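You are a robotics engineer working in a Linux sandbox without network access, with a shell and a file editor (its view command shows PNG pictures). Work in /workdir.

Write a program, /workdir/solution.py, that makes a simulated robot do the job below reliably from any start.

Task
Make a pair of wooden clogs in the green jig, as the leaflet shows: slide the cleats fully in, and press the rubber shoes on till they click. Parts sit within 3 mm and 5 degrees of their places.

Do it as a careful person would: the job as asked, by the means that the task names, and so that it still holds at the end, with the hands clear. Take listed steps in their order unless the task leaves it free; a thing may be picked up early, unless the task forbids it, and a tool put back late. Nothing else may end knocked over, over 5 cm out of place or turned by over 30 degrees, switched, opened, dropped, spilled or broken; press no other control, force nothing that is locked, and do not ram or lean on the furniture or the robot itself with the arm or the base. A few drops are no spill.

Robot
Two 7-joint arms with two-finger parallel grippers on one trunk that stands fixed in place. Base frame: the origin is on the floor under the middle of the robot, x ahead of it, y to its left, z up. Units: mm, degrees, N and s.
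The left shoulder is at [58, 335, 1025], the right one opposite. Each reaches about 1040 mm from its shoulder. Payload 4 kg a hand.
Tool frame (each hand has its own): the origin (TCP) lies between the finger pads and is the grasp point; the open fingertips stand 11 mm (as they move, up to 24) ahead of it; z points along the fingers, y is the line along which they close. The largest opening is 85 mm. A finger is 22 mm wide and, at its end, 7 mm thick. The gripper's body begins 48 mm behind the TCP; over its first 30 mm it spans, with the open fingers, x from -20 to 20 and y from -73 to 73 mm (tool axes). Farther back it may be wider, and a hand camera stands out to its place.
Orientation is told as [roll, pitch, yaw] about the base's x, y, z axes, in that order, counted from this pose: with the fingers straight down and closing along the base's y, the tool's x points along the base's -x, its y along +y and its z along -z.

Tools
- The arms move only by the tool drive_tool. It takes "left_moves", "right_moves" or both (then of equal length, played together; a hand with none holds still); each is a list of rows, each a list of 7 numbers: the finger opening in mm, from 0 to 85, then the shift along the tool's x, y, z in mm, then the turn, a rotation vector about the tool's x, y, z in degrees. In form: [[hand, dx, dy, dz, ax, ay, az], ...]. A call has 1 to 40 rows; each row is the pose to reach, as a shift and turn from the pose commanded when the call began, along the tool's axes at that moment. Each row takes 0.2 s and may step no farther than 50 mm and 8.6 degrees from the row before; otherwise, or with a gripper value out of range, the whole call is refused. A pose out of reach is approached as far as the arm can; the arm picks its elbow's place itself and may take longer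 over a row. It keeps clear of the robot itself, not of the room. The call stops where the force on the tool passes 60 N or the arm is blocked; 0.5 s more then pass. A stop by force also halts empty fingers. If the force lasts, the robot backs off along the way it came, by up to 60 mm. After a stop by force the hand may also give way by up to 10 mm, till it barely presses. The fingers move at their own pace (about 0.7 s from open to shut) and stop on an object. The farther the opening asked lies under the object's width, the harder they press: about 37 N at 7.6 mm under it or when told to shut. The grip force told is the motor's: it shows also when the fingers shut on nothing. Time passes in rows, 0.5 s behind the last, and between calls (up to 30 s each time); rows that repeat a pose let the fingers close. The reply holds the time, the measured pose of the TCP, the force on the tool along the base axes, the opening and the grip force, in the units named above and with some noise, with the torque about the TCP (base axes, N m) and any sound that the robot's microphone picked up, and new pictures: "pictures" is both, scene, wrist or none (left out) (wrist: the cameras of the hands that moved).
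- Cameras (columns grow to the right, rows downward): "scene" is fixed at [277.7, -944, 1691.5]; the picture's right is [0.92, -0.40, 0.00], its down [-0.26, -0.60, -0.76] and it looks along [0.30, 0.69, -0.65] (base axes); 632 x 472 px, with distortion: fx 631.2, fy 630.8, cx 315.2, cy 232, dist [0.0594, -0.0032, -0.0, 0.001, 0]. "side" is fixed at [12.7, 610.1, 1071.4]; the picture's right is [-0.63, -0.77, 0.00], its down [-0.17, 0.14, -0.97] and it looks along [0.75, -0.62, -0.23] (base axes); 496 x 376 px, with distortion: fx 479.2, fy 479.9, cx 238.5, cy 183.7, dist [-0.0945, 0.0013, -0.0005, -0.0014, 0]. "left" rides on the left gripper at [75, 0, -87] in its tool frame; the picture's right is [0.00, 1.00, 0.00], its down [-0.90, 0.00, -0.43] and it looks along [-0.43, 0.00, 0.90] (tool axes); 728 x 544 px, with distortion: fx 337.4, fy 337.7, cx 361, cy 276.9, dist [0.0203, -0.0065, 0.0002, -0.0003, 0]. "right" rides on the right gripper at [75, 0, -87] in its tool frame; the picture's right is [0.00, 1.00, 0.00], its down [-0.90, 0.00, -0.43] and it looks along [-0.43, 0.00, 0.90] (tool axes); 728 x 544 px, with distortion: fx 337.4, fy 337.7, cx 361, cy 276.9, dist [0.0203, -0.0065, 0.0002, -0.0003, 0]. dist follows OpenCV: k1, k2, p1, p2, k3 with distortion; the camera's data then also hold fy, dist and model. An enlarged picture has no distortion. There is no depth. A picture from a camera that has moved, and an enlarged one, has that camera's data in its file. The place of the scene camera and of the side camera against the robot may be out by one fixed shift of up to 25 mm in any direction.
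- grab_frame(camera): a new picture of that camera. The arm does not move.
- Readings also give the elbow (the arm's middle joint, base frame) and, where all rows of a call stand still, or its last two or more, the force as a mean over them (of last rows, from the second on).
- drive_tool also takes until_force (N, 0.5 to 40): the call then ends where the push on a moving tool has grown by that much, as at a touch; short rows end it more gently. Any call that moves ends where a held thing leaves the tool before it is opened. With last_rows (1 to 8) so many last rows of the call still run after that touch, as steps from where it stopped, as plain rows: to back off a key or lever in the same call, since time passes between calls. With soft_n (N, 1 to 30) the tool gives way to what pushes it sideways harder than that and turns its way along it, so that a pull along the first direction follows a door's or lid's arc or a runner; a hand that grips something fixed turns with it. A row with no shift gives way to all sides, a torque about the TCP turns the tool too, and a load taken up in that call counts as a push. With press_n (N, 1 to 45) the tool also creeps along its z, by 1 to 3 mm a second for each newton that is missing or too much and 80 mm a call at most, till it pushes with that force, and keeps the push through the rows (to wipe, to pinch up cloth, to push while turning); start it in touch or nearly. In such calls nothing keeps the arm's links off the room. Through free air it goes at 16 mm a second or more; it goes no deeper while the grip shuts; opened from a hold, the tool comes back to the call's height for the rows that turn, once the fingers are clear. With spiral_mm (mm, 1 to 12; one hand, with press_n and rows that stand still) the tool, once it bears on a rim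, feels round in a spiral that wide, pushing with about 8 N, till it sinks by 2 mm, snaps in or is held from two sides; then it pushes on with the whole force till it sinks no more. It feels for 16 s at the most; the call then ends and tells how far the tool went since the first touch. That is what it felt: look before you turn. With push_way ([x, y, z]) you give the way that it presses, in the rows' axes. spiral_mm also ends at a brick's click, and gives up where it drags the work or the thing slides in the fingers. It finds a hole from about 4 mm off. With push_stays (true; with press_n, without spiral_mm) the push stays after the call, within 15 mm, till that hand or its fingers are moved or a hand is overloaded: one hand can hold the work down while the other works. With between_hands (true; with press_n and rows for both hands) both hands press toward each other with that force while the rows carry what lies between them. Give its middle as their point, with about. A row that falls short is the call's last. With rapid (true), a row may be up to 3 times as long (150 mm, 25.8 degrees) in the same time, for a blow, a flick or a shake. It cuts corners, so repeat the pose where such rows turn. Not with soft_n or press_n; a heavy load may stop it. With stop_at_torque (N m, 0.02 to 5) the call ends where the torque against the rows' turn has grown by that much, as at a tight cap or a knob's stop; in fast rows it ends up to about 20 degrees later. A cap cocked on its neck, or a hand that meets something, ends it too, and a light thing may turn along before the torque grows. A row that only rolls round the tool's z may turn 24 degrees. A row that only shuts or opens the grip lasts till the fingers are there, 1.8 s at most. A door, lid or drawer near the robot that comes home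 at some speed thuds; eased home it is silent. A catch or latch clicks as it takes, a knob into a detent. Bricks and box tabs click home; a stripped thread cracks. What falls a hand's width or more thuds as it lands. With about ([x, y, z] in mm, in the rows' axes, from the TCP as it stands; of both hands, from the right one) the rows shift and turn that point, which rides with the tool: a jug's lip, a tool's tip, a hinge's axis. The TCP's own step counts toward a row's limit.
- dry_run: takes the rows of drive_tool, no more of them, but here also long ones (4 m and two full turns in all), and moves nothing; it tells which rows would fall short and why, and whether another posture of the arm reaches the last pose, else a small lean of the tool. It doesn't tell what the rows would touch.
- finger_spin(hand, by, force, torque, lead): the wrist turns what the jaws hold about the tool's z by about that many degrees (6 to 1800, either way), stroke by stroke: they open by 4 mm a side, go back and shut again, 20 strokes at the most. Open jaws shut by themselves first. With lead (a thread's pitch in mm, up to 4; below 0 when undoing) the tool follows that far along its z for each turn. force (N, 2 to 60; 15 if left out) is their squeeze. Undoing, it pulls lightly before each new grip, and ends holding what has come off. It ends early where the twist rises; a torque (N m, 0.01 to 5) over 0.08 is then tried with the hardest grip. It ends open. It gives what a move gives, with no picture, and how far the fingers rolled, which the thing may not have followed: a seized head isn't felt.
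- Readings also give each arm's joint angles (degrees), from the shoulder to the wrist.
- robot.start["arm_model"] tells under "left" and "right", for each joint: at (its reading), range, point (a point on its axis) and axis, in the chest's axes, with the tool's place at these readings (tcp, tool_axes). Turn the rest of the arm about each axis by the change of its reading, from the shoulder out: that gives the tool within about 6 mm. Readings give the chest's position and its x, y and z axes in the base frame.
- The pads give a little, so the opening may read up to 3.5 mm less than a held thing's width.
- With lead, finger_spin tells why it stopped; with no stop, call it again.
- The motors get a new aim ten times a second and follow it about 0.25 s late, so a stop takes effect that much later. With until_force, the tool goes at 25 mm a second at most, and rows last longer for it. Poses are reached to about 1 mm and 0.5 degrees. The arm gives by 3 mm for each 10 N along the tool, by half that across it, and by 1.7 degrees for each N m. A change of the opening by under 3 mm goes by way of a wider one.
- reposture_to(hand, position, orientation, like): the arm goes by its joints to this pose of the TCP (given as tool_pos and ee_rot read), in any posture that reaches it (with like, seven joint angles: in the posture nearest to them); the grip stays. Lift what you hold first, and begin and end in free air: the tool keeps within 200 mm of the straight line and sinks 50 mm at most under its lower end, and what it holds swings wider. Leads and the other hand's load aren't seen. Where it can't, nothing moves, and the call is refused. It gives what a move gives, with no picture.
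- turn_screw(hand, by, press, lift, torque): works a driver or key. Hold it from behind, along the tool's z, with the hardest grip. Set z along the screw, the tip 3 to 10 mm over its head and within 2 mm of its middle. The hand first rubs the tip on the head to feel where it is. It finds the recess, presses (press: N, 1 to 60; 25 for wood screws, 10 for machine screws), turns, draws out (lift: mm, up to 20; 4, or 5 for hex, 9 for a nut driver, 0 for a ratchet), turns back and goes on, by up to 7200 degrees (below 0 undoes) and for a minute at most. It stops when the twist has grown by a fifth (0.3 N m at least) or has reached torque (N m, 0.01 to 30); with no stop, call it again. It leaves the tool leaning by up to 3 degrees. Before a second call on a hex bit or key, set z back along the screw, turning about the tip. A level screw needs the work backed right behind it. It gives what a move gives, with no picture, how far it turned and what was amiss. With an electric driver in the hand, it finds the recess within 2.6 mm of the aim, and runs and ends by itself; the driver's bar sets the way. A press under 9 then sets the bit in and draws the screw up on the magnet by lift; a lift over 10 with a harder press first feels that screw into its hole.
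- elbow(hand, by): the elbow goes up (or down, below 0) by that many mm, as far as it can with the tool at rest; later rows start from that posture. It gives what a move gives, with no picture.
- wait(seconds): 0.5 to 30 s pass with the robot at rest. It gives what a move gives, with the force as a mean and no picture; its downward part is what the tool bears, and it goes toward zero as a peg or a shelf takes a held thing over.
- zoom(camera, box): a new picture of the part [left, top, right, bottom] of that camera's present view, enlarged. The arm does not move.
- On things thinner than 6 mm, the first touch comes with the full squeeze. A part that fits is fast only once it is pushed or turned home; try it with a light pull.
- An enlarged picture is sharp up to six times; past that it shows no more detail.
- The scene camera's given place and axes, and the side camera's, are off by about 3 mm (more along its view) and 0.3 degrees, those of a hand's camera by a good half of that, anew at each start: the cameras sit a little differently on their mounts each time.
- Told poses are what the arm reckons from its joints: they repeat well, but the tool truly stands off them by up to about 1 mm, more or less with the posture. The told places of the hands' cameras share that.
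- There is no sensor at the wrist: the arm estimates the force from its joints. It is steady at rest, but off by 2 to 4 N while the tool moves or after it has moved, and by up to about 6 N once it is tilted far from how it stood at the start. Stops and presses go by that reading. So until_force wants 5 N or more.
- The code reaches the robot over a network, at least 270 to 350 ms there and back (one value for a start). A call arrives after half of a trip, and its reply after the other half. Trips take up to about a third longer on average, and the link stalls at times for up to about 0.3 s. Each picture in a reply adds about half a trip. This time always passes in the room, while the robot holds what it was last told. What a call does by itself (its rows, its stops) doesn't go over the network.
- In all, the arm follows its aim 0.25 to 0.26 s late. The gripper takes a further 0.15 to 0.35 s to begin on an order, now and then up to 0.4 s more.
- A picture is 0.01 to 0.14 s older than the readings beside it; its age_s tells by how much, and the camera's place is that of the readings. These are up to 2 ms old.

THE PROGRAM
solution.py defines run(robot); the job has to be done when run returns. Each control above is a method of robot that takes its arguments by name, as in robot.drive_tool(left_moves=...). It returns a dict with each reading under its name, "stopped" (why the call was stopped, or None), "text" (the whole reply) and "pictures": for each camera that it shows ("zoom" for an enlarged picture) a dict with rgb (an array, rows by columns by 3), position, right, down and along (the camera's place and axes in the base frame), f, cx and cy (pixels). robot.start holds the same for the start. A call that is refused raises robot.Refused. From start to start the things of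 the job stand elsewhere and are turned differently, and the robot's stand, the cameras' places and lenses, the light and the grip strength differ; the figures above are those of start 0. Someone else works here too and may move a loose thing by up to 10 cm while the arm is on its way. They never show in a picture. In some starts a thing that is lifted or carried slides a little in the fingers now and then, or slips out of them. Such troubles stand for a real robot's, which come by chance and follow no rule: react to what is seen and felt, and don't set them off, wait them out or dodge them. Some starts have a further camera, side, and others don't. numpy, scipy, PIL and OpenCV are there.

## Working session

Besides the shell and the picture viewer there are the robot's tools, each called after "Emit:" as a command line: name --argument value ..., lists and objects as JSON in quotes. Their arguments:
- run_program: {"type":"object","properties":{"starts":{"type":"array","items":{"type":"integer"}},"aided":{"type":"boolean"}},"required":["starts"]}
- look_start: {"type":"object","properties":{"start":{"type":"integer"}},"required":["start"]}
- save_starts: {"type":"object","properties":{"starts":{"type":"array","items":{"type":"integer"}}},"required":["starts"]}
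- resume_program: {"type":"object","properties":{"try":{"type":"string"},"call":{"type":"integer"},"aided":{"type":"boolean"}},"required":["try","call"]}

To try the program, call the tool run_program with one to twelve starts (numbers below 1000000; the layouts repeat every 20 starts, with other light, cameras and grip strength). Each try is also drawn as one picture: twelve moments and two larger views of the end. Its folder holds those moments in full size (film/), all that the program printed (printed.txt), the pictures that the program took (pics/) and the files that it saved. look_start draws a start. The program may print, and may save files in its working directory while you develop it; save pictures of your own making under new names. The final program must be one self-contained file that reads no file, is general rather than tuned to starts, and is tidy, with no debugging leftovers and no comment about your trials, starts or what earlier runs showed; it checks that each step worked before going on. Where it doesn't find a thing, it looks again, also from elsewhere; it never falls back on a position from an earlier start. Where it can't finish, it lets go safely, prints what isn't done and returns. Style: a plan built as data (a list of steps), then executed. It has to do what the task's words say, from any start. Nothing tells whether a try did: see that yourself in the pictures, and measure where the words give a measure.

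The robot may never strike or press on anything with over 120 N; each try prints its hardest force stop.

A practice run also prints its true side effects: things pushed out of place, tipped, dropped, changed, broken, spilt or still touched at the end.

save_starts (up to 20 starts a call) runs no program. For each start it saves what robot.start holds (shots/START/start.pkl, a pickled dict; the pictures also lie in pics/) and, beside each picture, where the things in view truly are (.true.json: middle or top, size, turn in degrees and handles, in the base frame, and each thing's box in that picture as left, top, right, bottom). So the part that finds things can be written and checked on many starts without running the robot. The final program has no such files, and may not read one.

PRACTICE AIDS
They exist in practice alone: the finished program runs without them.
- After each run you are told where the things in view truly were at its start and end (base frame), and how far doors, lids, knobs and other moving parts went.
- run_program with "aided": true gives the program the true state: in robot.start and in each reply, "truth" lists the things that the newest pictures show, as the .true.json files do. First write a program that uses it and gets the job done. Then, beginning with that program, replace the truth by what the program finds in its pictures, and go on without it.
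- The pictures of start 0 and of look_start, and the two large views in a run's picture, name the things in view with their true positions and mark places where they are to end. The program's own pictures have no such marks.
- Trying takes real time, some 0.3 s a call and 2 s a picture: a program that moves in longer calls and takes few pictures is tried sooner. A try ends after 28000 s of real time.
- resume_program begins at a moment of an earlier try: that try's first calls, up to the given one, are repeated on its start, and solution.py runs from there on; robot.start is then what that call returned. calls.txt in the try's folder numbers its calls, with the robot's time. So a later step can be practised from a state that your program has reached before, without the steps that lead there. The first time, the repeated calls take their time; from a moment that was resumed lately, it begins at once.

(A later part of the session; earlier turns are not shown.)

```bash
cd /workdir && cat src/c_hand.py src/d_bench.py
```

```text
# ---------------------------------------------------------------- hands

TOOL_DOWN = turn(Y * 180)
CAMERA_AHEAD = turn(X * 180)
FREE = np.inf
AHEAD_OF_FINGERS = [182, 90, 546, 362]
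OUTWARD = {"left": 1, "right": -1}


class Trouble(Exception):
    """Something went wrong that another attempt may put right."""


class Miss(Trouble):
    """The held part did not go into its place."""


class JigLost(Trouble):
    """The jig has to be looked for from above."""


def leaning(lean):
    """The tool's turn with its camera on the far side and the wrist leaning toward the robot."""
    return turn(-Y * lean) @ CAMERA_AHEAD


class Hand:
    """One arm with its gripper and camera.

    aim is the commanded pose and pose the measured one; load is a held part's pose in the tool frame.
    """

    def __init__(self, robot, side):
        self.robot, self.side, self.out = robot, side, OUTWARD[side]
        self.read(robot.start)
        self.aim, self.grip, self.mount = self.pose, FULLY_OPEN, CAMERA_MOUNT
        self.load, self.clicked, self.table = None, False, None
        model = robot.start["arm_model"][side]
        chest = np.array(robot.start["chest axes"]).T
        joints = np.array(model["point"]) @ chest.T + robot.start["chest position"]
        self.shoulder = joints[1]
        self.arm_length = np.linalg.norm(joints[3] - joints[1]) + np.linalg.norm(joints[5] - joints[3])
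        self.hand_length = np.linalg.norm(np.subtract(model["tcp"], model["point"][5]))
        self.roll_sign = np.sign(np.dot(model["axis"][6], model["tool_axes"][2]))

    def read(self, reply):
        self.pose = shift(*reply[f"{self.side}_tool_pos"])
        self.pose[:3, :3] = Rotation.from_euler("xyz", reply[f"{self.side}_ee_rot"], degrees=True).as_matrix()
        self.pose = self.pose @ TOOL_DOWN
        self.force = np.array(reply[f"{self.side}_wrist_force"])
        self.opening = reply[f"{self.side}_grip_width"]
        self.joints = list(reply[f"{self.side}_joint angles"])

    def stretch(self, pose):
        """How far the arm is stretched for this pose of the tool, as a share of its length."""
        return np.linalg.norm(apply(pose, -Z * self.hand_length) - self.shoulder) / self.arm_length

    def can_take(self, pose):
        """Whether the arm is likely to reach this pose with its wrist above and its camera not turned back."""
        return pose[2, 2] < -0.4 and pose[1, 1] < 0.2 and max(self.stretch(pose), self.stretch(shift(z=70) @ pose)) < 0.94

    def can_follow(self, path):
        return "every row is in reach" in self.robot.dry_run(**self.rows(path))["text"]

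    def rows(self, path):
        return {f"{self.side}_moves": [[self.grip, *map(float, to_step(inv(self.aim) @ pose))] for pose in path]}

    def play(self, path, **options):
        """Plays poses as rows. Returns whether they ran to their end."""
        for first in range(0, len(path), 40):
            part, origin, opening = path[first:first + 40], self.aim, self.opening
            reply = self.robot.drive_tool(**self.rows(part), pictures="none", **options)
            self.read(reply)
            self.clicked |= any("snap" in line or "click" in line
                                for line in reply["text"].splitlines() if line.startswith("heard"))
            if "on the row's line" in reply["text"]:
                passed = [between(a, b, k) for a, b in zip([origin, *part], part) for k in np.linspace(0, 1, 21)]
                self.aim = min(passed, key=lambda pose: sum(gap(pose, self.pose)))
            else:
                self.aim = self.pose if reply["stopped"] else part[-1]
            if self.load is not None and ("left the tool" in reply["text"] or self.opening < opening - 4):
                self.load = None
                raise Trouble("the part slipped out of the fingers")
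            if reply["stopped"]:
                return False
        return True

    def move(self, *goals, pace=35.0, rest=1, **options):
        """Goes through the goals in straight lines, at no more than pace mm a row."""
        path = []
        for a, b in zip([self.aim, *goals], goals):
            distance, angle = gap(a, b)
            count = max(1, int(np.ceil(1.2 * max(distance / pace, angle / 8.0))))
            shares = np.arange(1, count + 1) / count
            path += [between(a, b, k) for k in shares - 0.03 * np.sin(2 * np.pi * shares)]
        return self.play(path + path[-1:] * rest, **options)

    def nudge(self, offset, **options):
        """Shifts the aim along the base's axes."""
        return self.move(shift(*offset) @ self.aim, **options)

    def travel(self, *goals, slack=10.0, **options):
        """A move through free air, after which the measured pose tells where the aim truly is."""
        arrived = self.move(*goals, **options)
        miss = max(gap(self.aim, self.pose))
        self.aim = between(self.aim, self.pose, 1.0 if miss > 2.5 else 0.25)
        if not arrived or miss > slack:
            raise Trouble(f"the {self.side} hand could not get where it was sent")

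    def bring(self, *goals, **options):
        """Takes the held part through the goals, in free air."""
        self.travel(*(goal @ inv(self.load) for goal in goals), **options)

    def settle_on(self, goal, tolerance, tries=6):
        """Nudges the held part until it is within tolerance of the goal's axes: the joints stick a little."""
        for _ in range(tries):
            error = to_step(inv(goal) @ self.pose @ self.load)
            if (abs(error) < tolerance).all():
                break
            self.move(goal @ from_step(-0.7 * error * np.isfinite(tolerance)) @ inv(goal) @ self.aim)

    def relax(self):
        """Stops pressing: the aim goes back to where the tool is."""
        self.move(self.pose)

    def set_grip(self, opening):
        self.grip, self.load = float(np.clip(opening, 0, FULLY_OPEN)), None
        self.play([self.aim])

    def face_camera_ahead(self):
        """Rolls the tool by half a turn, the way that takes the last joint toward its middle."""
        roll = to_step(inv(self.aim) @ CAMERA_AHEAD)[5]
        roll = min((roll, roll - np.sign(roll) * 360), key=lambda r: abs(self.joints[6] + self.roll_sign * r))
        self.play([self.aim @ turn(Z * roll * k / 9) for k in range(1, 6)])
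        self.play([self.aim @ turn(Z * roll * k / 9) for k in range(1, 5)])

    def reposture(self, pose, joints):
        """Goes to a pose by the joints, in the posture nearest to the given one."""
        angles = Rotation.from_matrix((pose @ TOOL_DOWN)[:3, :3]).as_euler("xyz", degrees=True)
        with suppress(self.robot.Refused):
            self.read(self.robot.reposture_to(hand=self.side, position=pose[:3, 3].tolist(),
                                              orientation=angles.tolist(), like=joints))
            self.aim = self.pose
        log('reposture', self.joints, gap(self.pose, pose))

    def look(self, enlarged=False):
        if enlarged:
            picture = self.robot.zoom(camera=self.side, box=AHEAD_OF_FINGERS)["pictures"]["zoom"]
        else:
            picture = self.robot.grab_frame(camera=self.side)["pictures"][self.side]
        return View(picture, self.pose @ self.mount, placed(self.pose, gripper_solids(self.opening)), self.table)

    def calibrate(self):
        """Finds how the camera sits on its mount, from the open finger pads in its picture."""
        view = self.look()
        view.gripper = []
        pads = fit([view], PADS, self.pose, (3, 3, 3, 0.01, 0.01, 0.15), reaches=(10, 8, 5, 3, 2, 1.5))
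        log('calibrate', pads.support, (inv(pads.pose) @ view.camera)[:3, 3])
        if pads.good(0.8):
            self.mount = inv(pads.pose) @ view.camera
        return pads.good(0.8)


# ---------------------------------------------------------------- the parts, and ways to hold them

# width is what the fingers span, tip_height how high their tips take hold, carry_height how high
# the part travels, and slide how far out of its place it is still caught in it.
Kind = namedtuple("Kind", "name shape likeness width tip_height carry_height slide")
SOLES = Kind("sole", SOLE, sole_likeness, 55.6, 2.5, 57.0, 0.0)
CLEATS = Kind("cleat", CLEAT, cleat_likeness, 70.0, 16.0, 52.0, 68.0)
SHOES = Kind("shoe", SHOE, shoe_likeness, 76.0, 2.5, 82.0, 0.0)

# row is -1 for the groove nearer to the robot and 1 for the farther one. offer brings the held
# part to its place and lines it up; seat pushes it home.
Step = namedtuple("Step", "kind side row offer seat")
# The pose of a part, the tool's pose in its frame, and the width between the pads.
Hold = namedtuple("Hold", "part grip width")


def facing(part, like):
    """Of the two ways round that a part can be taken, the one nearer to a given pose."""
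    return min((part, part @ turn(Z * 180)), key=lambda pose: gap(pose, like)[1])


def working_holds(kind, part):
    """The holds in which a part can be fitted, the most upright first."""
    for lean in range(15, 46, 3):
        sine, cosine = np.sin(np.radians(lean)), np.cos(np.radians(lean))
        tip = kind.tip_height + 9 * sine
        middle = tip / 2 + kind.shape.half[2]
        grip = shift(z=middle) @ leaning(lean) @ shift(z=(middle - tip) / cosine - fingertip(kind.width))
        yield Hold(facing(part, np.eye(4)), grip, kind.width)


def any_holds(shape, part):
    """The holds in which a part can be lifted as it lies, the firmest first."""
    found = []
    for (middle, half), axis, sign in product(placed(part, shape.solids), range(3), (1, -1)):
        closing, width = sign * middle[:3, axis], 2 * half[axis]
        if width > FULLY_OPEN - 8 or abs(closing[2]) > 0.7:
            continue
        face = apply(middle, grid(*([0] if k == axis else np.arange(1 - half[k], half[k], 2) for k in range(3))))
        for lean, x, depth in product(range(-30, 61, 15), (0, -4, 4, -8, 8, -20, 20), (8, 4, 0, -4, -8)):
            tips = frame(middle[:3, 3], closing, -Z) @ turn(Y * lean) @ shift(x, 0, depth)
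            local = apply(inv(tips), face)
            touched = face[(abs(local[..., 0]) < 10) & (local[..., 2] < -1.5)]
            if len(touched) >= 10:
                lever = np.linalg.norm(touched.mean(0) - (part @ shape.middle)[:3, 3])
                found.append((min(len(touched), 50) - lever - abs(lean - 15) / 10,
                              Hold(part, inv(part) @ tips @ shift(z=-fingertip(width)), width)))
    return [hold for _, hold in sorted(found, key=lambda pair: -pair[0])]


def resting_poses(kind, spot):
    """Ways to set a part down near a spot: upright, else on its side with its top in reach, else on its back."""
    rolls = (0,) if kind is SOLES else (0, -90, 180)
    for roll, yaw, x, end in product(rolls, (0, 30, -30, 60, -60, 90, -90), (0, -50, 50), (0, 180)):
        lie = turn(Z * yaw) @ turn(Y * roll) @ turn(Z * end)
        yield spot @ shift(x, 0, abs(lie[2, :3]) @ kind.shape.half) @ lie @ inv(kind.shape.middle)


def way_out(tool):
    """The steepest way up that leads straight out from between the pads."""
    return frame(tool[:3, 3], tool[:3, 1], Z)[:3, 2]


def has_room(hold, obstacles, floor):
    """Whether the hand can come down to a hold and close without touching anything."""
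    tool = hold.part @ hold.grip
    points = apply(tool, hand_points(hold.width))
    return points[:, 2].min() > floor + 0.5 and not any(
        inside(points + lift * way_out(tool), obstacles, 1.0).any() for lift in (0, 8, 16, 30, 50))


# ---------------------------------------------------------------- the bench

class Bench:
    """The jig's pose and, for each finished step, its part's pose in the jig's frame."""

    def __init__(self):
        self.jig, self.fitted = None, {}

    def over_table(self, height):
        return self.jig[2, 3] + height

    def base(self, step):
        """The finished step whose part takes up this step's part."""
        kind, row = {"sole": (None, 0), "cleat": (SOLES, 0), "shoe": (CLEATS, step.row)}[step.kind.name]
        return next((done for done in self.fitted if done[:3] == (kind, step.side, row)), None)

    def place(self, step):
        """Where a step's part belongs, in the base frame."""
        if step.kind is SOLES:
            return self.jig @ shift(0, OUTWARD[step.side] * NEST_Y, PLATE_TOP)
        seat = (shift(step.row * GROOVE_X, 0, GROOVE_FLOOR) if step.kind is CLEATS
                else shift(z=CLEAT_HEIGHT - SHOE_DEPTH))
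        return self.jig @ level(self.fitted[self.base(step)]) @ seat

    def offset(self, step, part):
        """How far a part is ahead, outward and above its place, and by what angle it is turned."""
        place = self.place(step)
        return *((inv(place) @ part)[:3, 3] * (1, OUTWARD[step.side], 1)), gap(place, facing(part, place))[1]

    def is_caught(self, step, part):
        """Whether a part is so far in its place that it must not be lifted."""
        x, y, z, angle = self.offset(step, part)
        return abs(x) < 2.5 and -2.5 < y < 2.5 + step.kind.slide and abs(z) < 5 and angle < 6

    def accept(self, step, part, slack):
        """Counts the step as finished if its part is no more than slack short of its place."""
        x, y, z, angle = self.offset(step, part)
        log('ACCEPT?', np.array([x, y, z, angle]), slack)
        if abs(x) < 2.5 and -2.5 < y < slack and abs(z) < 3 and angle < 4:
            self.fitted[step] = inv(self.jig) @ facing(part, self.jig)
        return step in self.fitted

    def work(self, but=None):
        """The solids of the fitted parts, in the jig's frame."""
        return [solid for step, pose in self.fitted.items() if step != but
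                for solid in placed(pose, step.kind.shape.solids)]

    def solids(self, but=None):
        """The solids of the jig and the fitted parts, in the base frame."""
        return placed(self.jig, JIG.solids + self.work(but))

    def find_jig(self, view, solids):
        """Looks for the jig all over a picture. Returns whether it is found."""
        for centre in green_patches(view) if self.jig is None else [self.jig[:3, 3]]:
            for start in view.search(JIG, RUNWAY_TOP, centre, 230, jig_likeness, most=3):
                jig = fit([view], JIG, start, (20, 20, 20, 0.2, 0.2, 5), solids + placed(start, self.work()),
                          reaches=(10, 8, 5, 3, 2, 1.5))
                log('find jig', to_step(jig.pose), round(jig.support, 2), jig.count)
                if jig.good(0.72, 150):
                    self.jig = jig.pose
                    return True
        return False

    def track_jig(self, view, solids):
        """Measures the jig anew, as it stands loose on the table."""
        starts = around(level(self.jig), (0, -5, 5), (0, -5, 5), [0], [0], [0], (0, -3, 3))
        solids = solids + placed(self.jig, self.work())
        jig = best_fit(view, JIG, starts, (2, 2, 2, 0.15, 0.15, 0.5), 0.7, solids=solids, margin=1.0)
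        log('  jig', to_step(jig.pose), round(jig.support, 2), jig.count)
        self.shown = [(JIG, jig.pose, solids, 1.0)]  # debug
        if not jig.good(0.55, 40):
            show(view, self.shown, 'jiglost')
            raise JigLost("the jig is not where it was")
        self.jig = jig.pose

    def measure(self, view, step, pose, solids=(), spread=(2, 2, 2, 1, 1, 2)):
        """Fits a step's part in the jig."""
        part = fit([view], step.kind.shape, pose, spread, [*solids, *self.solids(but=step)], margin=-0.3)
        log('  measure', step.kind.name, to_step(inv(self.jig) @ part.pose), round(part.support, 2), part.count)
        self.shown.append((step.kind.shape, part.pose, [*solids, *self.solids(but=step)], -0.3))  # debug
        return part
```

```bash
cd /workdir && cat src/e_fitter.py
```

```text
# ---------------------------------------------------------------- the work of one hand

ATTEMPTS = 12
SAFE_HEIGHT = 125.0
# After each miss the part is offered a little off the measured place, this far ahead.
BIASES = (0, 0.7, -0.7, 0, 1.4, -1.4)
# Where to look, as ahead and outward: from these points of the base frame for the jig, and at these
# points of the jig's frame for parts that have gone astray.
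JIG_VIEWS = [(580, 30), (580, 200), (500, 60), (660, 60), (580, -80)]
SEARCH_SPOTS = [(0, 190), (0, 40), (-60, 330), (90, 260), (-90, 130)]


class Fitter:
    """Fits the parts of one clog with one hand.

    source is where the held part came from, spare the spot that the sole has left free on the board,
    span the width that the fingers last closed for, snag what they last ran into, and posture the
    arm's joint angles when it was first parked.
    """

    def __init__(self, robot, side, bench):
        self.hand, self.bench = Hand(robot, side), bench
        self.source, self.spare, self.span, self.snag, self.posture = None, None, 0.0, [], None

    # ---- looking

    def find_jig(self, carried=()):
        hand = self.hand
        for ahead, outward in JIG_VIEWS:
            hand.travel(at_height(hand.aim, max(hand.aim[2, 3], 900)),
                        shift(ahead, hand.out * outward, 1000) @ leaning(25), rest=2)
            if hand.mount is CAMERA_MOUNT and not hand.calibrate():
                continue
            view = hand.look()
            if self.bench.find_jig(view, placed(hand.pose, carried)):
                if hand.table is None:
                    hand.table = table_colour(view, self.bench.jig)
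                return
        raise Trouble("the jig is not in sight")

    def detect(self, kind, centre, radius, support):
        """The loose parts of a kind that a new picture shows standing near the centre, the surest first."""
        view, height = self.hand.look(), 2 * kind.shape.half[2]
        starts = view.search(kind.shape, height - 0.5, centre, radius, kind.likeness, most=10)
        fits = [fit([view], kind.shape, start, (5, 5, 2, 0.3, 0.3, 5)) for start in starts]
        taken, found = self.bench.solids(), []
        for part in sorted(fits, key=lambda part: -part.support):
            top = apply(part.pose, list(product((-4, 0, 4), range(-24, 25, 8), [height])))
            top = top[view.shows(top)]
            if (part.good(support, 50) and len(top) and self.is_own(part.pose)
                    and kind.likeness(view, view.colours(view.project(top)[None])).mean() > 0.35
                    and not inside(top - Z * height / 2, taken, 2).any()):
                found.append(level(part.pose))
                taken += placed(part.pose, kind.shape.solids)
        log('detect', kind.name, [(*to_step(f.pose)[[0, 1, 2, 5]].round(1).tolist(), float(round(f.support, 2)), f.count, any(gap(f.pose, p)[0] < .01 for p in found)) for f in fits if f.support > 0.58])
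        show(view, [(kind.shape, p) for p in found], 'det')
        return found

    def is_own(self, part):
        """Whether a part lies on the jig or on this hand's side of it, and not behind it, where the leaflet is."""
        ahead, outward = (inv(self.bench.jig) @ part)[:2, 3] * (1, self.hand.out) - JIG.half[:2]
        return outward > -2 * JIG.half[1] and (ahead < 25 or outward > 60)

    def views_of(self, target, distance, enlarged=False):
        """Pictures of a point from three sides."""
        hand, views = self.hand, []
        for sway, least_lean in ((25, -5), (0, 45), (-25, -5)):
            poses = [shift(*target) @ turn(X * sway) @ leaning(lean) @ shift(z=-distance)
                     for lean in range(least_lean, 56, 5)]
            hand.travel(self.lifted(hand.aim), next(filter(hand.can_take, poses), poses[-1]), rest=2, slack=FREE)
            views.append(hand.look(enlarged))
        return views

    def survey(self, kind):
        """The poses of this side's loose parts of a kind, however they lie, and the solids of all else."""
        bench, parts, others = self.bench, [], []
        wanted = sum(step[:2] == (kind, self.hand.side) and step not in bench.fitted for step in PLAN)
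        self.hand.grip = FULLY_OPEN
        for ahead, outward in SEARCH_SPOTS:
            centre = apply(bench.jig, (ahead, self.hand.out * outward, 0))
            views = self.views_of(centre + 20 * Z, 280)
            if (ahead, outward) == SEARCH_SPOTS[0]:
                bench.track_jig(views[1], [])
            for other in (SOLES, CLEATS, SHOES):
                if other is not kind:
                    for pose in find_lying(views, other.shape, other.likeness, centre, 220, bench.solids() + others, 3):
                        others += placed(pose, other.shape.solids)
            known = bench.solids() + others + [solid for part in parts for solid in placed(part, kind.shape.solids)]
            rough = find_lying(views, kind.shape, kind.likeness, centre, 220, known, 5)
            for v in views: show(v, [(kind.shape, p, known, -0.3) for p in rough], 'survey', 1)  # debug
            for middle in [(pose @ kind.shape.middle)[:3, 3] for pose in filter(self.is_own, rough)]:
                close = self.views_of(middle, 150, enlarged=True)
                for part in find_lying(close, kind.shape, kind.likeness, np.r_[middle[:2], centre[2]],
                                       kind.shape.half.max() + 15, known, 2):
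                    parts.append(level(part) if tilt(part) < 3.5 else part)
                    for v in close: show(v, [(kind.shape, part, known, -0.3)], 'close', 1)  # debug
                    known += placed(part, kind.shape.solids)
            if len(parts) >= wanted:
                break
        self.park()
        return sorted(parts, key=lambda part: gap(part, bench.jig)[0]), bench.solids() + others + self.snag

    def observe(self, step, resting=False):
        """Measures the held part, the jig and the part that it goes on, all in one picture."""
        hand, bench, shape = self.hand, self.bench, step.kind.shape
        view, base = hand.look(), bench.base(step)

        def in_hand(pitches, spread):
            slides = around(hand.pose @ hand.load @ shape.middle, (0, -4, 4, -8, 8), [0], (0, -3, 4, -8), [0], pitches, [0])
            return best_fit(view, shape, [pose @ inv(shape.middle) for pose in slides], (3, 0.5, 3, 0.3, spread, 0.3),
                            0.8, margin=-1.2, reaches=(7, 5, 3, 2, 2, 1.5))

        # A part slides in the fingers more readily than it turns in them, and a small turn is hard to see.
        held = in_hand([0], 0.05)
        log('  in hand', to_step(inv(hand.pose @ hand.load) @ held.pose), round(held.support, 2), held.count)
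        if not held.good(0.7):
            turned = in_hand(range(-24, 25, 6), 0.5)
            log('  turned?', to_step(inv(hand.pose @ hand.load) @ turned.pose), round(turned.support, 2), turned.count)
            held = turned if turned.support > held.support + 0.2 else held
        if not held.good(0.55):
            show(view, [(shape, held.pose, [], -1.2)], 'badhold')
            raise Trouble(f"the {step.kind.name} does not sit well in the fingers")
        solids = placed(held.pose, shape.solids)
        bench.track_jig(view, solids)
        if base:
            under = bench.measure(view, base, bench.jig @ level(bench.fitted[base]), solids, (1, 1, 0.3, 0.1, 0.1, 0.5))
            if under.good():
                bench.fitted[base] = inv(bench.jig) @ under.pose
        if resting:
            held = fit([view], shape, at_height(held.pose, bench.place(step)[2, 3]), (1, 0.5, 0.03, 0.3, 0.3, 0.3),
                       margin=-1.2, reaches=(3, 2, 1.5))
            log('  resting', to_step(inv(hand.pose @ hand.load) @ held.pose), round(held.support, 2), held.count)
        hand.load = inv(hand.pose) @ held.pose
        show(view, [(shape, held.pose, [], -1.2), *bench.shown], 'observe')

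    # ---- taking and leaving parts

    def lifted(self, tool):
        return at_height(tool, max(tool[2, 3], self.bench.over_table(SAFE_HEIGHT)))

    def park(self):
        """Takes the hand to where it is clear of the work and overlooks its parts board."""
        hand = self.hand
        goal = shift(*self.bench.jig[:3, 3] + (-125, hand.out * 290, 255)) @ leaning(25)
        if max(gap(hand.aim, goal)) > 5:
            hand.travel(self.lifted(hand.aim), goal, rest=2, slack=FREE)
        # After unusual moves the wrist may have turned over, which leaves its joints little room.
        self.posture = self.posture or hand.joints
        if abs(np.subtract(hand.joints, self.posture))[4:].max() > 60:
            hand.reposture(goal, self.posture)

    def reachable_holds(self, step, part):
        return [hold for hold in working_holds(step.kind, part)
                if all(self.hand.can_take(pose @ hold.grip) for pose in (hold.part, self.bench.place(step)))]

    def fetch(self, step):
        """Takes a part from the board, looking again on the way in case it has been moved."""
        hand, kind = self.hand, step.kind
        self.park()
        hand.grip = min(FULLY_OPEN, kind.width + FINGER_ROOM)
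        seen = self.detect(kind, np.r_[hand.pose[:2, 3] + (100, 0), self.bench.over_table(BOARD_TOP)], 240, 0.6)
        for height, support in [(130, 0.6)] + [(45, 0.75)] * 3:
            holds = self.reachable_holds(step, seen[0]) if seen else []
            if not holds:
                break
            hold = holds[0]
            hand.travel(shift(z=height) @ hold.part @ hold.grip, rest=2)
            seen = [facing(part, hold.part) for part in self.detect(kind, hold.part[:3, 3], 160, support)]
            seen.sort(key=lambda part: gap(part, hold.part)[0])
            if seen and height < 50 and max(gap(seen[0], hold.part)) < 8:
                self.source = seen[0]
                return self.take(kind, hold._replace(part=seen[0]))
        raise Trouble(f"no {kind.name} stands ready on the board")

    def take(self, kind, hold):
        """Comes down on a part from just above and closes on it."""
        hand, goal, self.span = self.hand, hold.part @ hold.grip, hold.width
        hand.move(shift(*22 * way_out(goal)) @ goal, goal, pace=5, until_force=8)
        if (hand.pose - goal)[:3, 3] @ way_out(goal) > 4:
            self.snag = placed(hand.pose @ shift(z=fingertip(hand.opening)),
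                               [box(-6, 6, j * hand.opening / 2, j * (hand.opening / 2 + 7), 0, 3) for j in (-1, 1)])
            raise Trouble(f"the fingers met something on their way to the {kind.name}")
        hand.set_grip(0)
        log('take', hand.opening, hold.width, to_step(inv(goal) @ hand.pose), 'lean', round(tilt(goal @ CAMERA_AHEAD)))
        if abs(hand.opening - hold.width) > 3.5:
            raise Trouble(f"the fingers missed the {kind.name}")
        # The pads centre the part and square it up; only its place in their plane is left.
        hand.load = from_step(to_step(inv(hand.pose) @ goal) * (1, 0, 1, 0, 1, 0)) @ inv(hold.grip)
        self.snag = []
        if self.spare is None:
            self.spare = at_height(level(hold.part), self.bench.over_table(BOARD_TOP))

    def way_to(self, hold):
        """The tool's poses on the way down to a hold, from a safe height to just above it."""
        goal = hold.part @ hold.grip
        above = shift(*45 * way_out(goal)) @ goal
        return [self.lifted(above), above]

    def reach_for(self, kind, hold):
        self.hand.grip = min(FULLY_OPEN, hold.width + FINGER_ROOM)
        self.hand.travel(self.lifted(self.hand.aim), *self.way_to(hold), rest=2)
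        self.take(kind, hold)

    def lift_out(self, hold):
        self.source = hold.part
        self.hand.travel(*self.way_to(hold)[::-1], pace=15)

    def carry(self, kind, goal):
        """Lifts the held part and brings it over the goal."""
        now, low = self.hand.aim @ self.hand.load, self.bench.over_table(kind.carry_height)
        high = max(now[2, 3], low)
        self.hand.bring(at_height(now, high), at_height(goal, high), at_height(goal, low), pace=25, rest=2)

    def set_down(self, pose):
        hand = self.hand
        hand.travel(self.lifted(hand.aim), *self.way_to(Hold(pose, inv(hand.load), self.span)), pace=25)
        hand.move(shift(z=15) @ pose @ inv(hand.load), shift(z=-8) @ pose @ inv(hand.load), pace=4, until_force=6)
        log('set down', to_step(inv(pose) @ hand.pose @ hand.load), hand.force)
        hand.relax()
        self.release()

    def release(self):
        hand = self.hand
        hand.set_grip(max(hand.opening, self.span) + 6.5)
        hand.travel(shift(*45 * way_out(hand.aim)) @ hand.aim, rest=2)

    def set_right(self, kind, part, obstacles, floor):
        """Moves a part to the spare spot, turning it as far upright as the hand can. Returns whether it could."""
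        hand, own = self.hand, placed(part, kind.shape.solids)
        holds = [hold for hold in any_holds(kind.shape, part)
                 if hand.can_take(part @ hold.grip) and has_room(hold, obstacles + own, floor)]
        log('set right', len(holds), 'holds')
        for goal in resting_poses(kind, self.spare) if self.spare is not None else ():
            if inside(samples(placed(goal, kind.shape.solids), most=20), obstacles, 8).any():
                continue
            fitting = (hold for hold in holds if hand.can_take(goal @ hold.grip)
                       and has_room(hold._replace(part=goal), obstacles, self.spare[2, 3] + 1))
            hold = next(fitting, None)
            if hold and hand.can_follow([*self.way_to(hold), part @ hold.grip, *self.way_to(hold)[::-1],
                                         *self.way_to(hold._replace(part=goal)), goal @ hold.grip]):
                log('plan', 'pick z', (part @ hold.grip)[:3, 2], 'y', (part @ hold.grip)[:3, 1], 'width', hold.width, 'put z', (goal @ hold.grip)[:3, 2], 'top', goal[:3, 2], goal[:3, 3])
                self.reach_for(kind, hold)
                self.lift_out(hold)
                self.set_down(goal)
                return True
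        return False

    def retrieve(self, step):
        """After a mishap, finds a hold for the step. Parts that cannot be taken as they lie are set right first."""
        bench, kind = self.bench, step.kind
        for _ in range(6):
            parts, solids = self.survey(kind)
            usable = []
            for part in parts:
                holds = self.reachable_holds(step, part)
                if holds and bench.is_caught(step, part):
                    return holds[0]
                obstacles = solids + [solid for other in parts if other is not part
                                      for solid in placed(other, kind.shape.solids)]
                floor = min(samples(placed(part, kind.shape.solids))[:, 2].min(), bench.over_table(BOARD_TOP))
                holds = [hold for hold in holds if tilt(part) < 35 and has_room(hold, obstacles, floor)][:1]
                holds = [hold for hold in holds if self.hand.can_follow(self.way_to(hold))]
                log('retrieve', to_step(part), round(tilt(part)), len(holds), 'floor', round(floor, 1))
                usable += holds
                if not holds and self.set_right(kind, part, obstacles, floor):
                    break
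            else:
                if usable:
                    return usable[0]
                break
        raise Trouble(f"no {kind.name} is in sight that the hand can take")

    # ---- the three operations, each begun with the part in the fingers

    def near(self, step, x=0.0, y=0.0, z=0.0):
        """The pose this far ahead, outward and above a part's place."""
        return self.bench.place(step) @ shift(x, self.hand.out * y, z)

    def offset(self, step):
        """How far the held part is ahead, outward and above its place."""
        return np.array(self.bench.offset(step, self.hand.pose @ self.hand.load)[:3])

    def push(self, step, goal, **options):
        """Aims the held part at this far outward of its place. Returns how far outward it then is."""
        hand = self.hand
        aimed = self.bench.offset(step, hand.aim @ hand.load)[1]
        hand.nudge(self.bench.place(step)[:3, 1] * hand.out * (goal - aimed), **options)
        log('push', goal, self.offset(step), hand.force)
        return self.offset(step)[1]

    def offer_sole(self, step, bias):
        """Lowers the sole beside the tall centre stops, to just over the low ones."""
        self.carry(SOLES, self.near(step, 0, 2))
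        self.observe(step)
        self.hand.bring(self.near(step, bias, 2, 27), self.near(step, bias, 2, 14), pace=5, until_force=8)
        self.hand.settle_on(self.near(step, bias, 2, 14), (0.35, 1, 1, 0.5, 0.5, 0.4))

    def lay_sole(self, step):
        """Eases the sole up to the centre stops and sets it down."""
        self.push(step, -0.5)
        self.hand.nudge(-17 * Z, pace=3, until_force=8)
        log('down', self.offset(step), self.hand.force)
        self.hand.relax()
        if self.offset(step)[2] > 3:
            raise Miss("the sole rests on a stop")

    def offer_cleat(self, step, bias):
        """Sets the cleat on the runway, lines it up with the groove, and starts it into it."""
        hand = self.hand
        self.carry(CLEATS, self.near(step, 0, 75))
        self.observe(step)
        hand.bring(self.near(step, bias, 74, 3.5), pace=6)
        hand.settle_on(self.near(step, bias, 74, 3.5), (0.6, 1, 1, 0.4, 0.6, 0.4))
        hand.nudge(-6.5 * Z, pace=2)
        log('down', self.offset(step), hand.force)
        hand.move(at_height(hand.aim, hand.pose[2, 3] - 1))
        self.observe(step, resting=True)
        hand.settle_on(self.near(step, bias, 74), (0.3, 1.2, FREE, FREE, FREE, 0.6))
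        log('ready', self.offset(step), hand.force)
        # The jig stands loose, so the pushes are kept short and light: a cleat that lags has jammed.
        if not all(self.push(step, goal, pace=4) < goal + 3 for goal in (65, 57)):
            self.push(step, 76, pace=5)
            raise Miss("the cleat does not enter its groove")

    def slide_cleat(self, step):
        """Slides the cleat up to the centre stop, and leaves a light push on it for letting go."""
        near_stop = any(self.push(step, 4, pace=4, until_force=6) < 8 for _ in range(3))
        if not (near_stop and any(self.push(step, goal, pace=3) < 1.0 for goal in (-4, -6, -8))):
            self.push(step, 76, pace=5)
            raise Miss("the cleat jams in its groove")
        self.hand.move(self.hand.pose @ shift(y=2 * self.hand.out))

    def offer_shoe(self, step, bias):
        """Lines the shoe up just over its cleat."""
        self.carry(SHOES, self.near(step, -22))
        self.observe(step)
        self.hand.bring(self.near(step, bias, 0, 18), self.near(step, bias, 0, 11), pace=8)
        self.hand.settle_on(self.near(step, bias, 0, 11), (0.4, 0.4, 1, 0.6, 0.6, 0.5))
        log('ready', self.offset(step), self.hand.force)

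    def press_shoe(self, step):
        """Presses the shoe down, harder and harder, until it clicks."""
        hand = self.hand
        hand.clicked = False
        hand.nudge(-(self.offset(step)[2] + 2) * Z, pace=2)
        log('press', self.offset(step), hand.force, hand.clicked)
        for _ in range(4):
            # The aim gives way sideways, so that the push stays upright.
            hand.nudge(np.r_[0.5 * hand.force[:2] - 1.5 * self.bench.jig[:2, 0], -7], pace=2)
            log('press', self.offset(step), hand.force, hand.clicked)
            if hand.clicked or self.offset(step)[2] > SHOE_DEPTH - 2.5:
                break
        seated = hand.clicked or self.offset(step)[2] < 1.5
        hand.relax()
        if not seated:
            raise Miss("the shoe does not go over its cleat")

    # ---- a whole step

    def check(self, step, slack):
        """Sees whether the part that was just let go sits in its place."""
        bench, view = self.bench, self.hand.look()
        bench.track_jig(view, placed(bench.place(step), step.kind.shape.solids))
        part = bench.measure(view, step, bench.place(step))
        show(view, bench.shown, 'check')
        if not (part.good(0.6) and bench.accept(step, part.pose, slack)):
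            raise Trouble(f"the {step.kind.name} does not sit in its place")

    def let_go(self):
        """Leaves the hand empty and open, and whatever it held where it came from."""
        if self.hand.load is not None:
            self.set_down(self.source)
        elif self.hand.grip == 0:
            self.release()

    def do(self, step):
        """Carries a step out, trying again after each trouble."""
        hand, bench, trouble, misses, seatings = self.hand, self.bench, None, 0, 0
        for _ in range(ATTEMPTS):
            try:
                if isinstance(trouble, JigLost):
                    self.find_jig([] if hand.load is None else placed(hand.load, step.kind.shape.solids))
                elif trouble and not (isinstance(trouble, Miss) and misses % 3):
                    self.let_go()
                caught = False
                if not trouble:
                    self.fetch(step)
                elif hand.load is None:
                    hold = self.retrieve(step)
                    caught = bench.is_caught(step, hold.part)
                    if caught and seatings and bench.accept(step, hold.part, slack(seatings)):
                        return
                    self.reach_for(step.kind, hold)
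                    if not caught:
                        self.lift_out(hold)
                if not caught:
                    step.offer(self, step, BIASES[misses % len(BIASES)])
                step.seat(self, step)
                seatings += 1
                self.release()
                return self.check(step, slack(seatings))
            except Trouble as error:
                trouble, misses = error, misses + isinstance(error, Miss)
                print(f"{describe(step)}: {trouble}")
                log('TROUBLE', trouble)
        raise trouble


def slack(seatings):
    """How far short of its place a part may read. One that has been pushed home again and again is given more."""
    return min(0.8 + 0.6 * seatings, 2.5)


# ---------------------------------------------------------------- the plan

LAY = Fitter.offer_sole, Fitter.lay_sole
SLIDE = Fitter.offer_cleat, Fitter.slide_cleat
PRESS = Fitter.offer_shoe, Fitter.press_shoe

PLAN = [
    Step(SOLES, "right", 0, *LAY),
    Step(SOLES, "left", 0, *LAY),
    Step(CLEATS, "left", -1, *SLIDE),
    Step(CLEATS, "left", 1, *SLIDE),
    Step(CLEATS, "right", -1, *SLIDE),
    Step(CLEATS, "right", 1, *SLIDE),
    Step(SHOES, "right", -1, *PRESS),
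    Step(SHOES, "right", 1, *PRESS),
    Step(SHOES, "left", -1, *PRESS),
    Step(SHOES, "left", 1, *PRESS),
]


def describe(step):
    return " ".join(filter(None, (step.side, ("near", "", "far")[step.row + 1], step.kind.name)))


def prepare(fitters):
    """Turns the hands into their working posture; each then finds the jig for itself."""
    for fitter in fitters:
        fitter.hand.face_camera_ahead()
        fitter.hand.travel(shift(550, fitter.hand.out * 300, 1000) @ leaning(25))
    for fitter in fitters:
        fitter.find_jig()
        fitter.park()


def run(robot):
    bench = Bench()
    fitters = {side: Fitter(robot, side, bench) for side in OUTWARD}
    try:
        prepare(fitters.values())
        for step in PLAN:
            fitters[step.side].do(step)
            fitters[step.side].park()
    except (Trouble, robot.Refused) as trouble:
        print(f"Giving up: {trouble}")
        for fitter in fitters.values() if bench.jig is not None else ():
            with suppress(Trouble, robot.Refused):
                fitter.let_go()
                fitter.park()
    undone = [describe(step) for step in PLAN if step not in bench.fitted]
    print("Not done: " + ", ".join(undone) if undone else "Both clogs are finished.")
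```

```bash
cd /workdir && cat src/z_debug.py exp/e2.py brief.sh; ls runs exp
```

```text
import pickle
from PIL import Image
np.set_printoptions(precision=2, suppress=True, linewidth=200)
_n = [0, 0]
def log(*a): print(f'[{_n[1]}]', *a, flush=True)
def show(view, items, name, scale=2):
    im = cv2.resize(view.image.astype(np.uint8), None, fx=scale, fy=scale, interpolation=cv2.INTER_CUBIC)
    for shape, pose, *rest in items:
        P, uv, n = view.edge_points(shape, pose, *rest)
        if not len(P): continue
        off, found = view.nearest_edges(uv, n, 1.5)
        for u, ok in zip(uv, found & (abs(off) < .8)):
            cv2.circle(im, tuple(((u + .5) * scale - .5).round().astype(int)), 1, (0, 0, 255) if ok else (255, 0, 0), -1)
    _n[0] += 1
    Image.fromarray(im).save(f'v{_n[1]:03d}_{_n[0]:02d}_{name}.jpg', quality=88)
class Spy:
    def __init__(s, robot): s.Refused = robot.Refused; s.r = robot; s.start = robot.start; s.f = open('trace.txt', 'w'); s.truth = None
    def __getattr__(s, name):
        def call(**k):
            _n[1] += 1
            try: r = getattr(s.r, name)(**k)
            except s.Refused as e:
                log('REFUSED', name, e); raise
            if r.get('truth'):
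                odd = [(t['name'].split()[-1], t['centre'], t['yaw'], t['tilt']) for t in r['truth'] if t['name'].split()[-1] in ('sole', 'cleat', 'shoe')]
                if name == 'zoom' and odd != s.truth: log('TRUTH', odd); s.truth = odd
            if name == 'dry_run' and 'every row' not in r['text']: log('dry', r['text'][:300])
            if name == 'reposture_to': log('repo', r['text'].replace(chr(10), ' | ')[:200], r['time_s'])
            if name == 'drive_tool':
                h = 'left' if 'left_moves' in k else 'right'
                extra = [l for l in r['text'].split('\n') if not l.startswith(('left_', 'right_', 'chest', 'time_s', 'truth')) and 'joints allow' not in l]
                print(_n[1], r['time_s'], h, len(k[h + '_moves']), r[h + '_tool_pos'], r[h + '_ee_rot'], 'F', r[h + '_wrist_force'], 'M', r[h + '_moment'], r[h + '_grip_width'], r[h + '_finger_force'], r[h + '_joint angles'], extra, file=s.f, flush=True)
                if extra and not all('as much as was asked' in e for e in extra): log('NOTE', extra)
            return r
        return call
_look = Hand.look
def look(self, enlarged=False):
    v = _look(self, enlarged)
    pickle.dump(dict(camera=v.camera, gripper=v.gripper, pose=self.pose, opening=self.opening, side=self.side, focal=v.focal, centre=v.centre, dist=v.distortion, table=v.table, load=self.load,
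                     jig=_fitters[0].bench.jig, fitted={PLAN.index(s): p for s, p in _fitters[0].bench.fitted.items()}), open(f'c{_n[1]:03d}.pkl', 'wb'))
    return v
Hand.look = look
RESUME = None
_do, _prepare, _fitters = Fitter.do, prepare, []
def do(self, step):
    if step in self.bench.fitted: return
    log('=====', describe(step))
    pickle.dump(dict(jig=self.bench.jig, hands={f.hand.side: {k: getattr(f.hand, k) for k in ('table', 'mount', 'aim', 'grip')} for f in _fitters},
                     fitters={f.hand.side: dict(source=f.source, spare=f.spare, posture=f.posture) for f in _fitters},
                     fitted={PLAN.index(s): p for s, p in self.bench.fitted.items()}, start={k: _start[0][k] for k in ('arm_model', 'chest axes', 'chest position')}), open(f's{_n[1]:03d}.pkl', 'wb'))
    if RESUME and RESUME.pop('trouble', None):
        def fetch(step):
            del self.fetch
            raise Trouble('resumed')
        self.fetch = fetch
    _do(self, step)
def prepare(fitters):
    _fitters.extend(fitters)
    if not RESUME: return _prepare(fitters)
    for f in fitters:
        f.bench.jig, f.bench.fitted = RESUME['jig'], {PLAN[i]: p for i, p in RESUME['fitted'].items()}
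        vars(f.hand).update(RESUME['hands'][f.hand.side]); vars(f).update(RESUME['fitters'][f.hand.side])
Fitter.do = do
_run = run
_start = []
def run(robot):
    spy = Spy(robot)
    if RESUME:
        spy.start = {**RESUME['start'], **spy.start}; _n[1] = RESUME['call']
    _start.append(spy.start)
    _run(spy)


# practice only: let parts fall on purpose, to exercise the recovery
import random
_carry, _do0, _armed = Fitter.carry, Fitter.do, {}
MODES = dict(sole=[None, 'carry'], cleat=['carry', 'carry', 'side', 'toss'], shoe=['carry', 'carry', 'side', 'toss'])
def _do_drop(self, step):
    rnd = _armed.setdefault('rnd', random.Random(int(abs(self.hand.mount[:3, 3].sum()) * 1e6)))
    _armed['mode'] = rnd.choice(MODES[step.kind.name])
    _do0(self, step)
def _carry_drop(self, kind, goal):
    mode, rnd, hand = _armed.pop('mode', None), _armed['rnd'], self.hand
    if not mode: return _carry(self, kind, goal)
    now, low = hand.aim @ hand.load, self.bench.over_table(kind.carry_height)
    high = at_height(now, max(now[2, 3], low))
    if mode == 'carry':
        f = rnd.uniform(0.15, 0.95)
        log('INJECT', mode, round(f, 2))
        hand.bring(high, between(high, at_height(goal, high[2, 3]), f), pace=25, rest=0)
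        hand.set_grip(hand.opening + 5)
    else:
        spot = at_height(shift(*self.spare[:3, 3]), self.bench.over_table(9 + (16 if mode == 'side' else rnd.uniform(35, 60))))
        roll = rnd.choice([-1, 1]) * rnd.uniform(40, 48)
        log('INJECT', mode, round(roll), spot[2, 3])
        hand.bring(high, at_height(spot, high[2, 3]) @ turn(Y * roll), spot @ turn(Y * roll), pace=25, slack=FREE)
        hand.set_grip(hand.opening + 6)
    hand.travel(shift(z=45) @ hand.aim, slack=FREE)
    raise Trouble('dropped on purpose')
Fitter.do, Fitter.carry = _do_drop, _carry_drop
#!/bin/sh
grep -v -E 'lying|detect|^\[[0-9]+\]   (jig|measure)|^(left|right) |TRUTH|calibrate|find jig' runs/$1/printed.txt | cut -c1-${2:-200}
exp:
e1.py
e2.py

runs:
002_start7
003_start7
004_start7
006_start7
007_start7
008_start7
009_start7
010_start100
010_start101
010_start102
010_start103
011_start102
012_start102
013_start103
014_start100
015_start104
015_start105
015_start106
015_start107
015_start108
015_start109
016_start104
017_start104
018_start110
018_start111
019_start110
019_start111
```

View /workdir/start0/pics/000_scene.png

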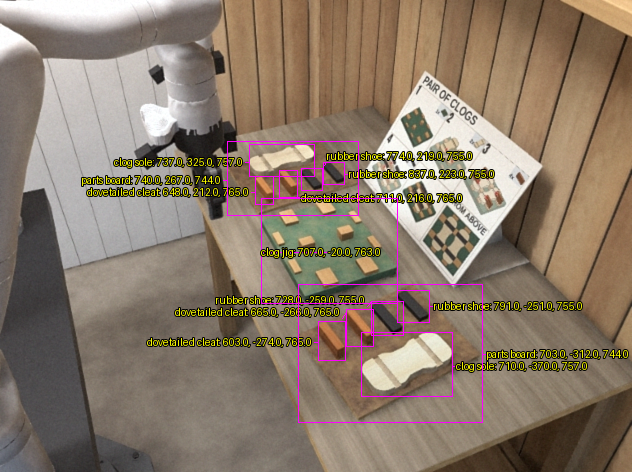

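```bash
cd /workdir && ./brief.sh 019_start110 | head -80; ls runs/019_start110 | head -50; cat dev.py t14.py mont.py
```

```text
[14] ===== right sole
[21] take 56.0 55.6 [ 0.4  -0.18 -0.19 -0.14 -0.1   0.15] lean 15
[21] INJECT carry 0.64
[24] TROUBLE dropped on purpose
[37] retrieve [ 704.55 -194.05  744.8    -1.2     9.28  175.43] 6 0 floor 739.9
[37] set right 0 holds
[37] TROUBLE no sole is in sight that the hand can take
[51] repo time_s: 146.2 | left_tool_pos: [582.2, 270.1, 992.7] | left_ee_rot: [0.1, 24.9, -179.9] | left_wrist_force: [-0.7, 1.0, 0.3] | left_moment: [-0.04, -0.09, -0.24] | left_grip_width: 85.1 | le
[51] reposture [-37.0, 26.3, -56.5, 101.6, 40.0, 44.0, -36.8] (np.float64(0.711733644388955), np.float64(0.2704782797037171))
[51] retrieve [ 705.03 -193.3   744.33   -1.13    9.32  175.46] 6 0 floor 739.5
[51] set right 0 holds
[51] TROUBLE no sole is in sight that the hand can take
[70] retrieve [ 704.48 -193.85  744.82   -1.12    9.66  175.44] 6 0 floor 739.8
[70] set right 0 holds
[70] TROUBLE no sole is in sight that the hand can take
[84] repo time_s: 250.6 | left_tool_pos: [582.2, 270.0, 992.7] | left_ee_rot: [0.1, 24.9, -179.9] | left_wrist_force: [0.0, -0.2, 1.0] | left_moment: [0.12, 0.02, -0.16] | left_grip_width: 85.1 | left
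[84] reposture [-37.0, 26.0, -56.3, 102.1, 40.5, 43.5, -37.1] (np.float64(0.4695057802289012), np.float64(0.2908529051467683))
[84] retrieve [ 704.84 -193.55  745.13   -1.16    9.43  175.37] 6 0 floor 740.2
[84] set right 0 holds
[84] TROUBLE no sole is in sight that the hand can take
[97] retrieve [ 704.59 -194.14  744.69   -1.18    9.53  175.39] 6 0 floor 739.7
[97] set right 0 holds
[97] TROUBLE no sole is in sight that the hand can take
[111] repo time_s: 346.9 | left_tool_pos: [582.2, 270.1, 992.7] | left_ee_rot: [0.1, 24.9, -179.9] | left_wrist_force: [1.0, 1.1, 0.8] | left_moment: [0.13, 0.22, -0.23] | left_grip_width: 85.1 | left
[111] reposture [-37.3, 26.3, -56.6, 101.8, 40.1, 43.8, -36.6] (np.float64(0.33685268855274), np.float64(0.1414213472624358))
[111] retrieve [ 705.21 -193.18  744.58   -1.28    9.27  175.43] 6 0 floor 739.6
[111] set right 0 holds
[111] TROUBLE no sole is in sight that the hand can take
[124] retrieve [ 704.53 -194.06  744.57   -1.03    9.42  175.47] 6 0 floor 739.8
[124] set right 0 holds
[124] TROUBLE no sole is in sight that the hand can take
[144] repo time_s: 453.9 | left_tool_pos: [582.2, 270.0, 992.7] | left_ee_rot: [0.1, 24.9, -179.9] | left_wrist_force: [-0.1, 1.4, 0.2] | left_moment: [-0.02, -0.01, -0.27] | left_grip_width: 85.1 | l
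[144] reposture [-37.3, 26.2, -56.4, 101.7, 39.6, 43.6, -36.0] (np.float64(0.6779067041296507), np.float64(0.22360677504513463))
[144] retrieve [ 705.42 -193.1   744.53   -1.36    8.94  175.56] 6 0 floor 739.7
[144] set right 0 holds
[144] TROUBLE no sole is in sight that the hand can take
[157] retrieve [ 704.37 -194.02  744.75   -1.12    9.54  175.43] 6 0 floor 739.8
[157] set right 0 holds
[157] TROUBLE no sole is in sight that the hand can take
[171] repo time_s: 548.2 | left_tool_pos: [582.2, 270.0, 992.7] | left_ee_rot: [0.1, 24.9, -179.9] | left_wrist_force: [-0.1, 0.6, 1.2] | left_moment: [0.05, 0.05, -0.28] | left_grip_width: 85.1 | lef
[171] reposture [-37.7, 26.3, -57.0, 102.0, 40.3, 43.5, -37.0] (np.float64(0.5319663148417393), np.float64(0.32237950306172686))
[171] retrieve [ 705.2  -193.13  744.39   -1.31    9.16  175.48] 6 0 floor 739.5
[171] set right 0 holds
[171] TROUBLE no sole is in sight that the hand can take
[190] retrieve [ 704.6  -194.01  744.54   -1.1     9.71  175.43] 6 0 floor 739.6
[190] set right 0 holds
[190] TROUBLE no sole is in sight that the hand can take
Giving up: no sole is in sight that the hand can take
Not done: right sole, left sole, left near cleat, left far cleat, right near cleat, right far cleat, right near shoe, right far shoe, left near shoe, left far shoe
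c008.pkl
c009.pkl
c012.pkl
c013.pkl
c015.pkl
c017.pkl
c019.pkl
c026.pkl
c028.pkl
c030.pkl
c032.pkl
c034.pkl
c036.pkl
c039.pkl
c041.pkl
c043.pkl
c045.pkl
c047.pkl
c049.pkl
c053.pkl
c055.pkl
c057.pkl
c059.pkl
c061.pkl
c063.pkl
c065.pkl
c067.pkl
c069.pkl
c072.pkl
c074.pkl
c076.pkl
c078.pkl
c080.pkl
c082.pkl
c086.pkl
c088.pkl
c090.pkl
c092.pkl
c094.pkl
c096.pkl
c099.pkl
c101.pkl
c103.pkl
c105.pkl
c107.pkl
c109.pkl
c113.pkl
c115.pkl
c117.pkl
c119.pkl
import pickle,json,os,sys,glob
from PIL import Image
for f in sorted(glob.glob('/workdir/src/[a-y]_*.py')): exec(compile(open(f).read(),f,'exec'))
np.set_printoptions(precision=2,suppress=True,linewidth=200)
def draw(view,items,scale=2):
    im=cv2.resize(view.image.astype(np.uint8),None,fx=scale,fy=scale,interpolation=cv2.INTER_CUBIC)
    for shape,pose,*rest in items:
        P,uv,n=view.edge_points(shape,pose,*rest)
        if not len(uv): continue
        off,found=view.nearest_edges(uv,n,1.5)
        for u,ok in zip(uv,found&(abs(off)<.8)): cv2.circle(im,tuple(((u+.5)*scale-.5).round().astype(int)),1,(0,0,255) if ok else (255,0,0),-1)
    return im
def views(run):
    cs=sorted(glob.glob(f'/workdir/runs/{run}/c[0-9]*.pkl')); ps=[p for p in sorted(glob.glob(f'/workdir/runs/{run}/pics/*.png')) if not os.path.basename(p).startswith('000')]
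    out={}
    for c,p in zip(cs,ps):
        d=pickle.load(open(c,'rb'))
        pic=dict(rgb=np.array(Image.open(p).convert('RGB')),f=d['focal'][0],fy=d['focal'][1],cx=d['centre'][0],cy=d['centre'][1],dist=d['dist'])
        v=View(pic,d['camera'],d['gripper'],d.get('table')); v.d=d; out[int(os.path.basename(c)[1:-4])]=v
    return out

def log(*a): print('   .',*a) if os.environ.get('V') else None
def show(*a): pass
from dev import *
vs=views('015_start104')
print([k for k in vs if 190<k<260])
for ks in ([199,201,203],[247,249,251],[283,285,287]):
    V=[vs[k] for k in ks]
    d=V[0].d; J=d['jig']
    solids=placed(J,JIG.solids)+[s for i,p in d['fitted'].items() for s in placed(J@p,PLAN[i].kind.shape.solids)]
    mid=np.array([708,-236,J[2,3]]) if ks[0]<280 else np.array([757,-66,J[2,3]])
    p=find_lying(V,SHOE,shoe_likeness,mid,55,solids,1)[0]
    ims=[]
    for roll in (0,180):
        q=p@SHOE.middle@turn(Y*roll)@inv(SHOE.middle)
        q=fit(V,SHOE,q,(8,8,8,15,15,15),solids,-0.3,1.6*np.array([9,7,5,4,3,2])).pose
        for v in V:
            f=fit([v],SHOE,q,(.7,.7,.7,1,1,1),solids,-.3,(3.2,2.4,1.5))
            keep,px,n=v.edge_points(SHOE,f.pose,solids,-.3)
            off,found=v.nearest_edges(px,n,1.5); ok=found&(abs(off)<.8)
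            print(ks,roll,q[:3,2],round(f.support,2),f.count,f.evidence,'faint',SHOE.faint[keep].sum(),ok[SHOE.faint[keep]].sum())
            c=v.project(f.pose[:3,3][None])[0]*3
            im=draw(v,[(SHOE,f.pose,solids,-.3)],3)
            x,y=int(c[0]),int(c[1]); ims.append(im[max(y-250,0):y+250,max(x-400,0):x+400])
    if ks[0]==199:
        Image.fromarray(np.vstack([np.hstack([ims[i],ims[i+3]]) for i in range(3)])).save('/tmp/m.png')
import sys
from PIL import Image
out=sys.argv[1]; n=int(sys.argv[2]); fs=sys.argv[3:]
ims=[Image.open(f).convert('RGB') for f in fs]
w=min(i.width for i in ims)
w=min(w,1800//n)
ims=[i.resize((w,round(i.height*w/i.width)),Image.LANCZOS) for i in ims]
h=max(i.height for i in ims)
W=Image.new('RGB',(n*w,((len(ims)+n-1)//n)*h))
for k,i in enumerate(ims): W.paste(i,((k%n)*w,(k//n)*h))
W.save(out)
```

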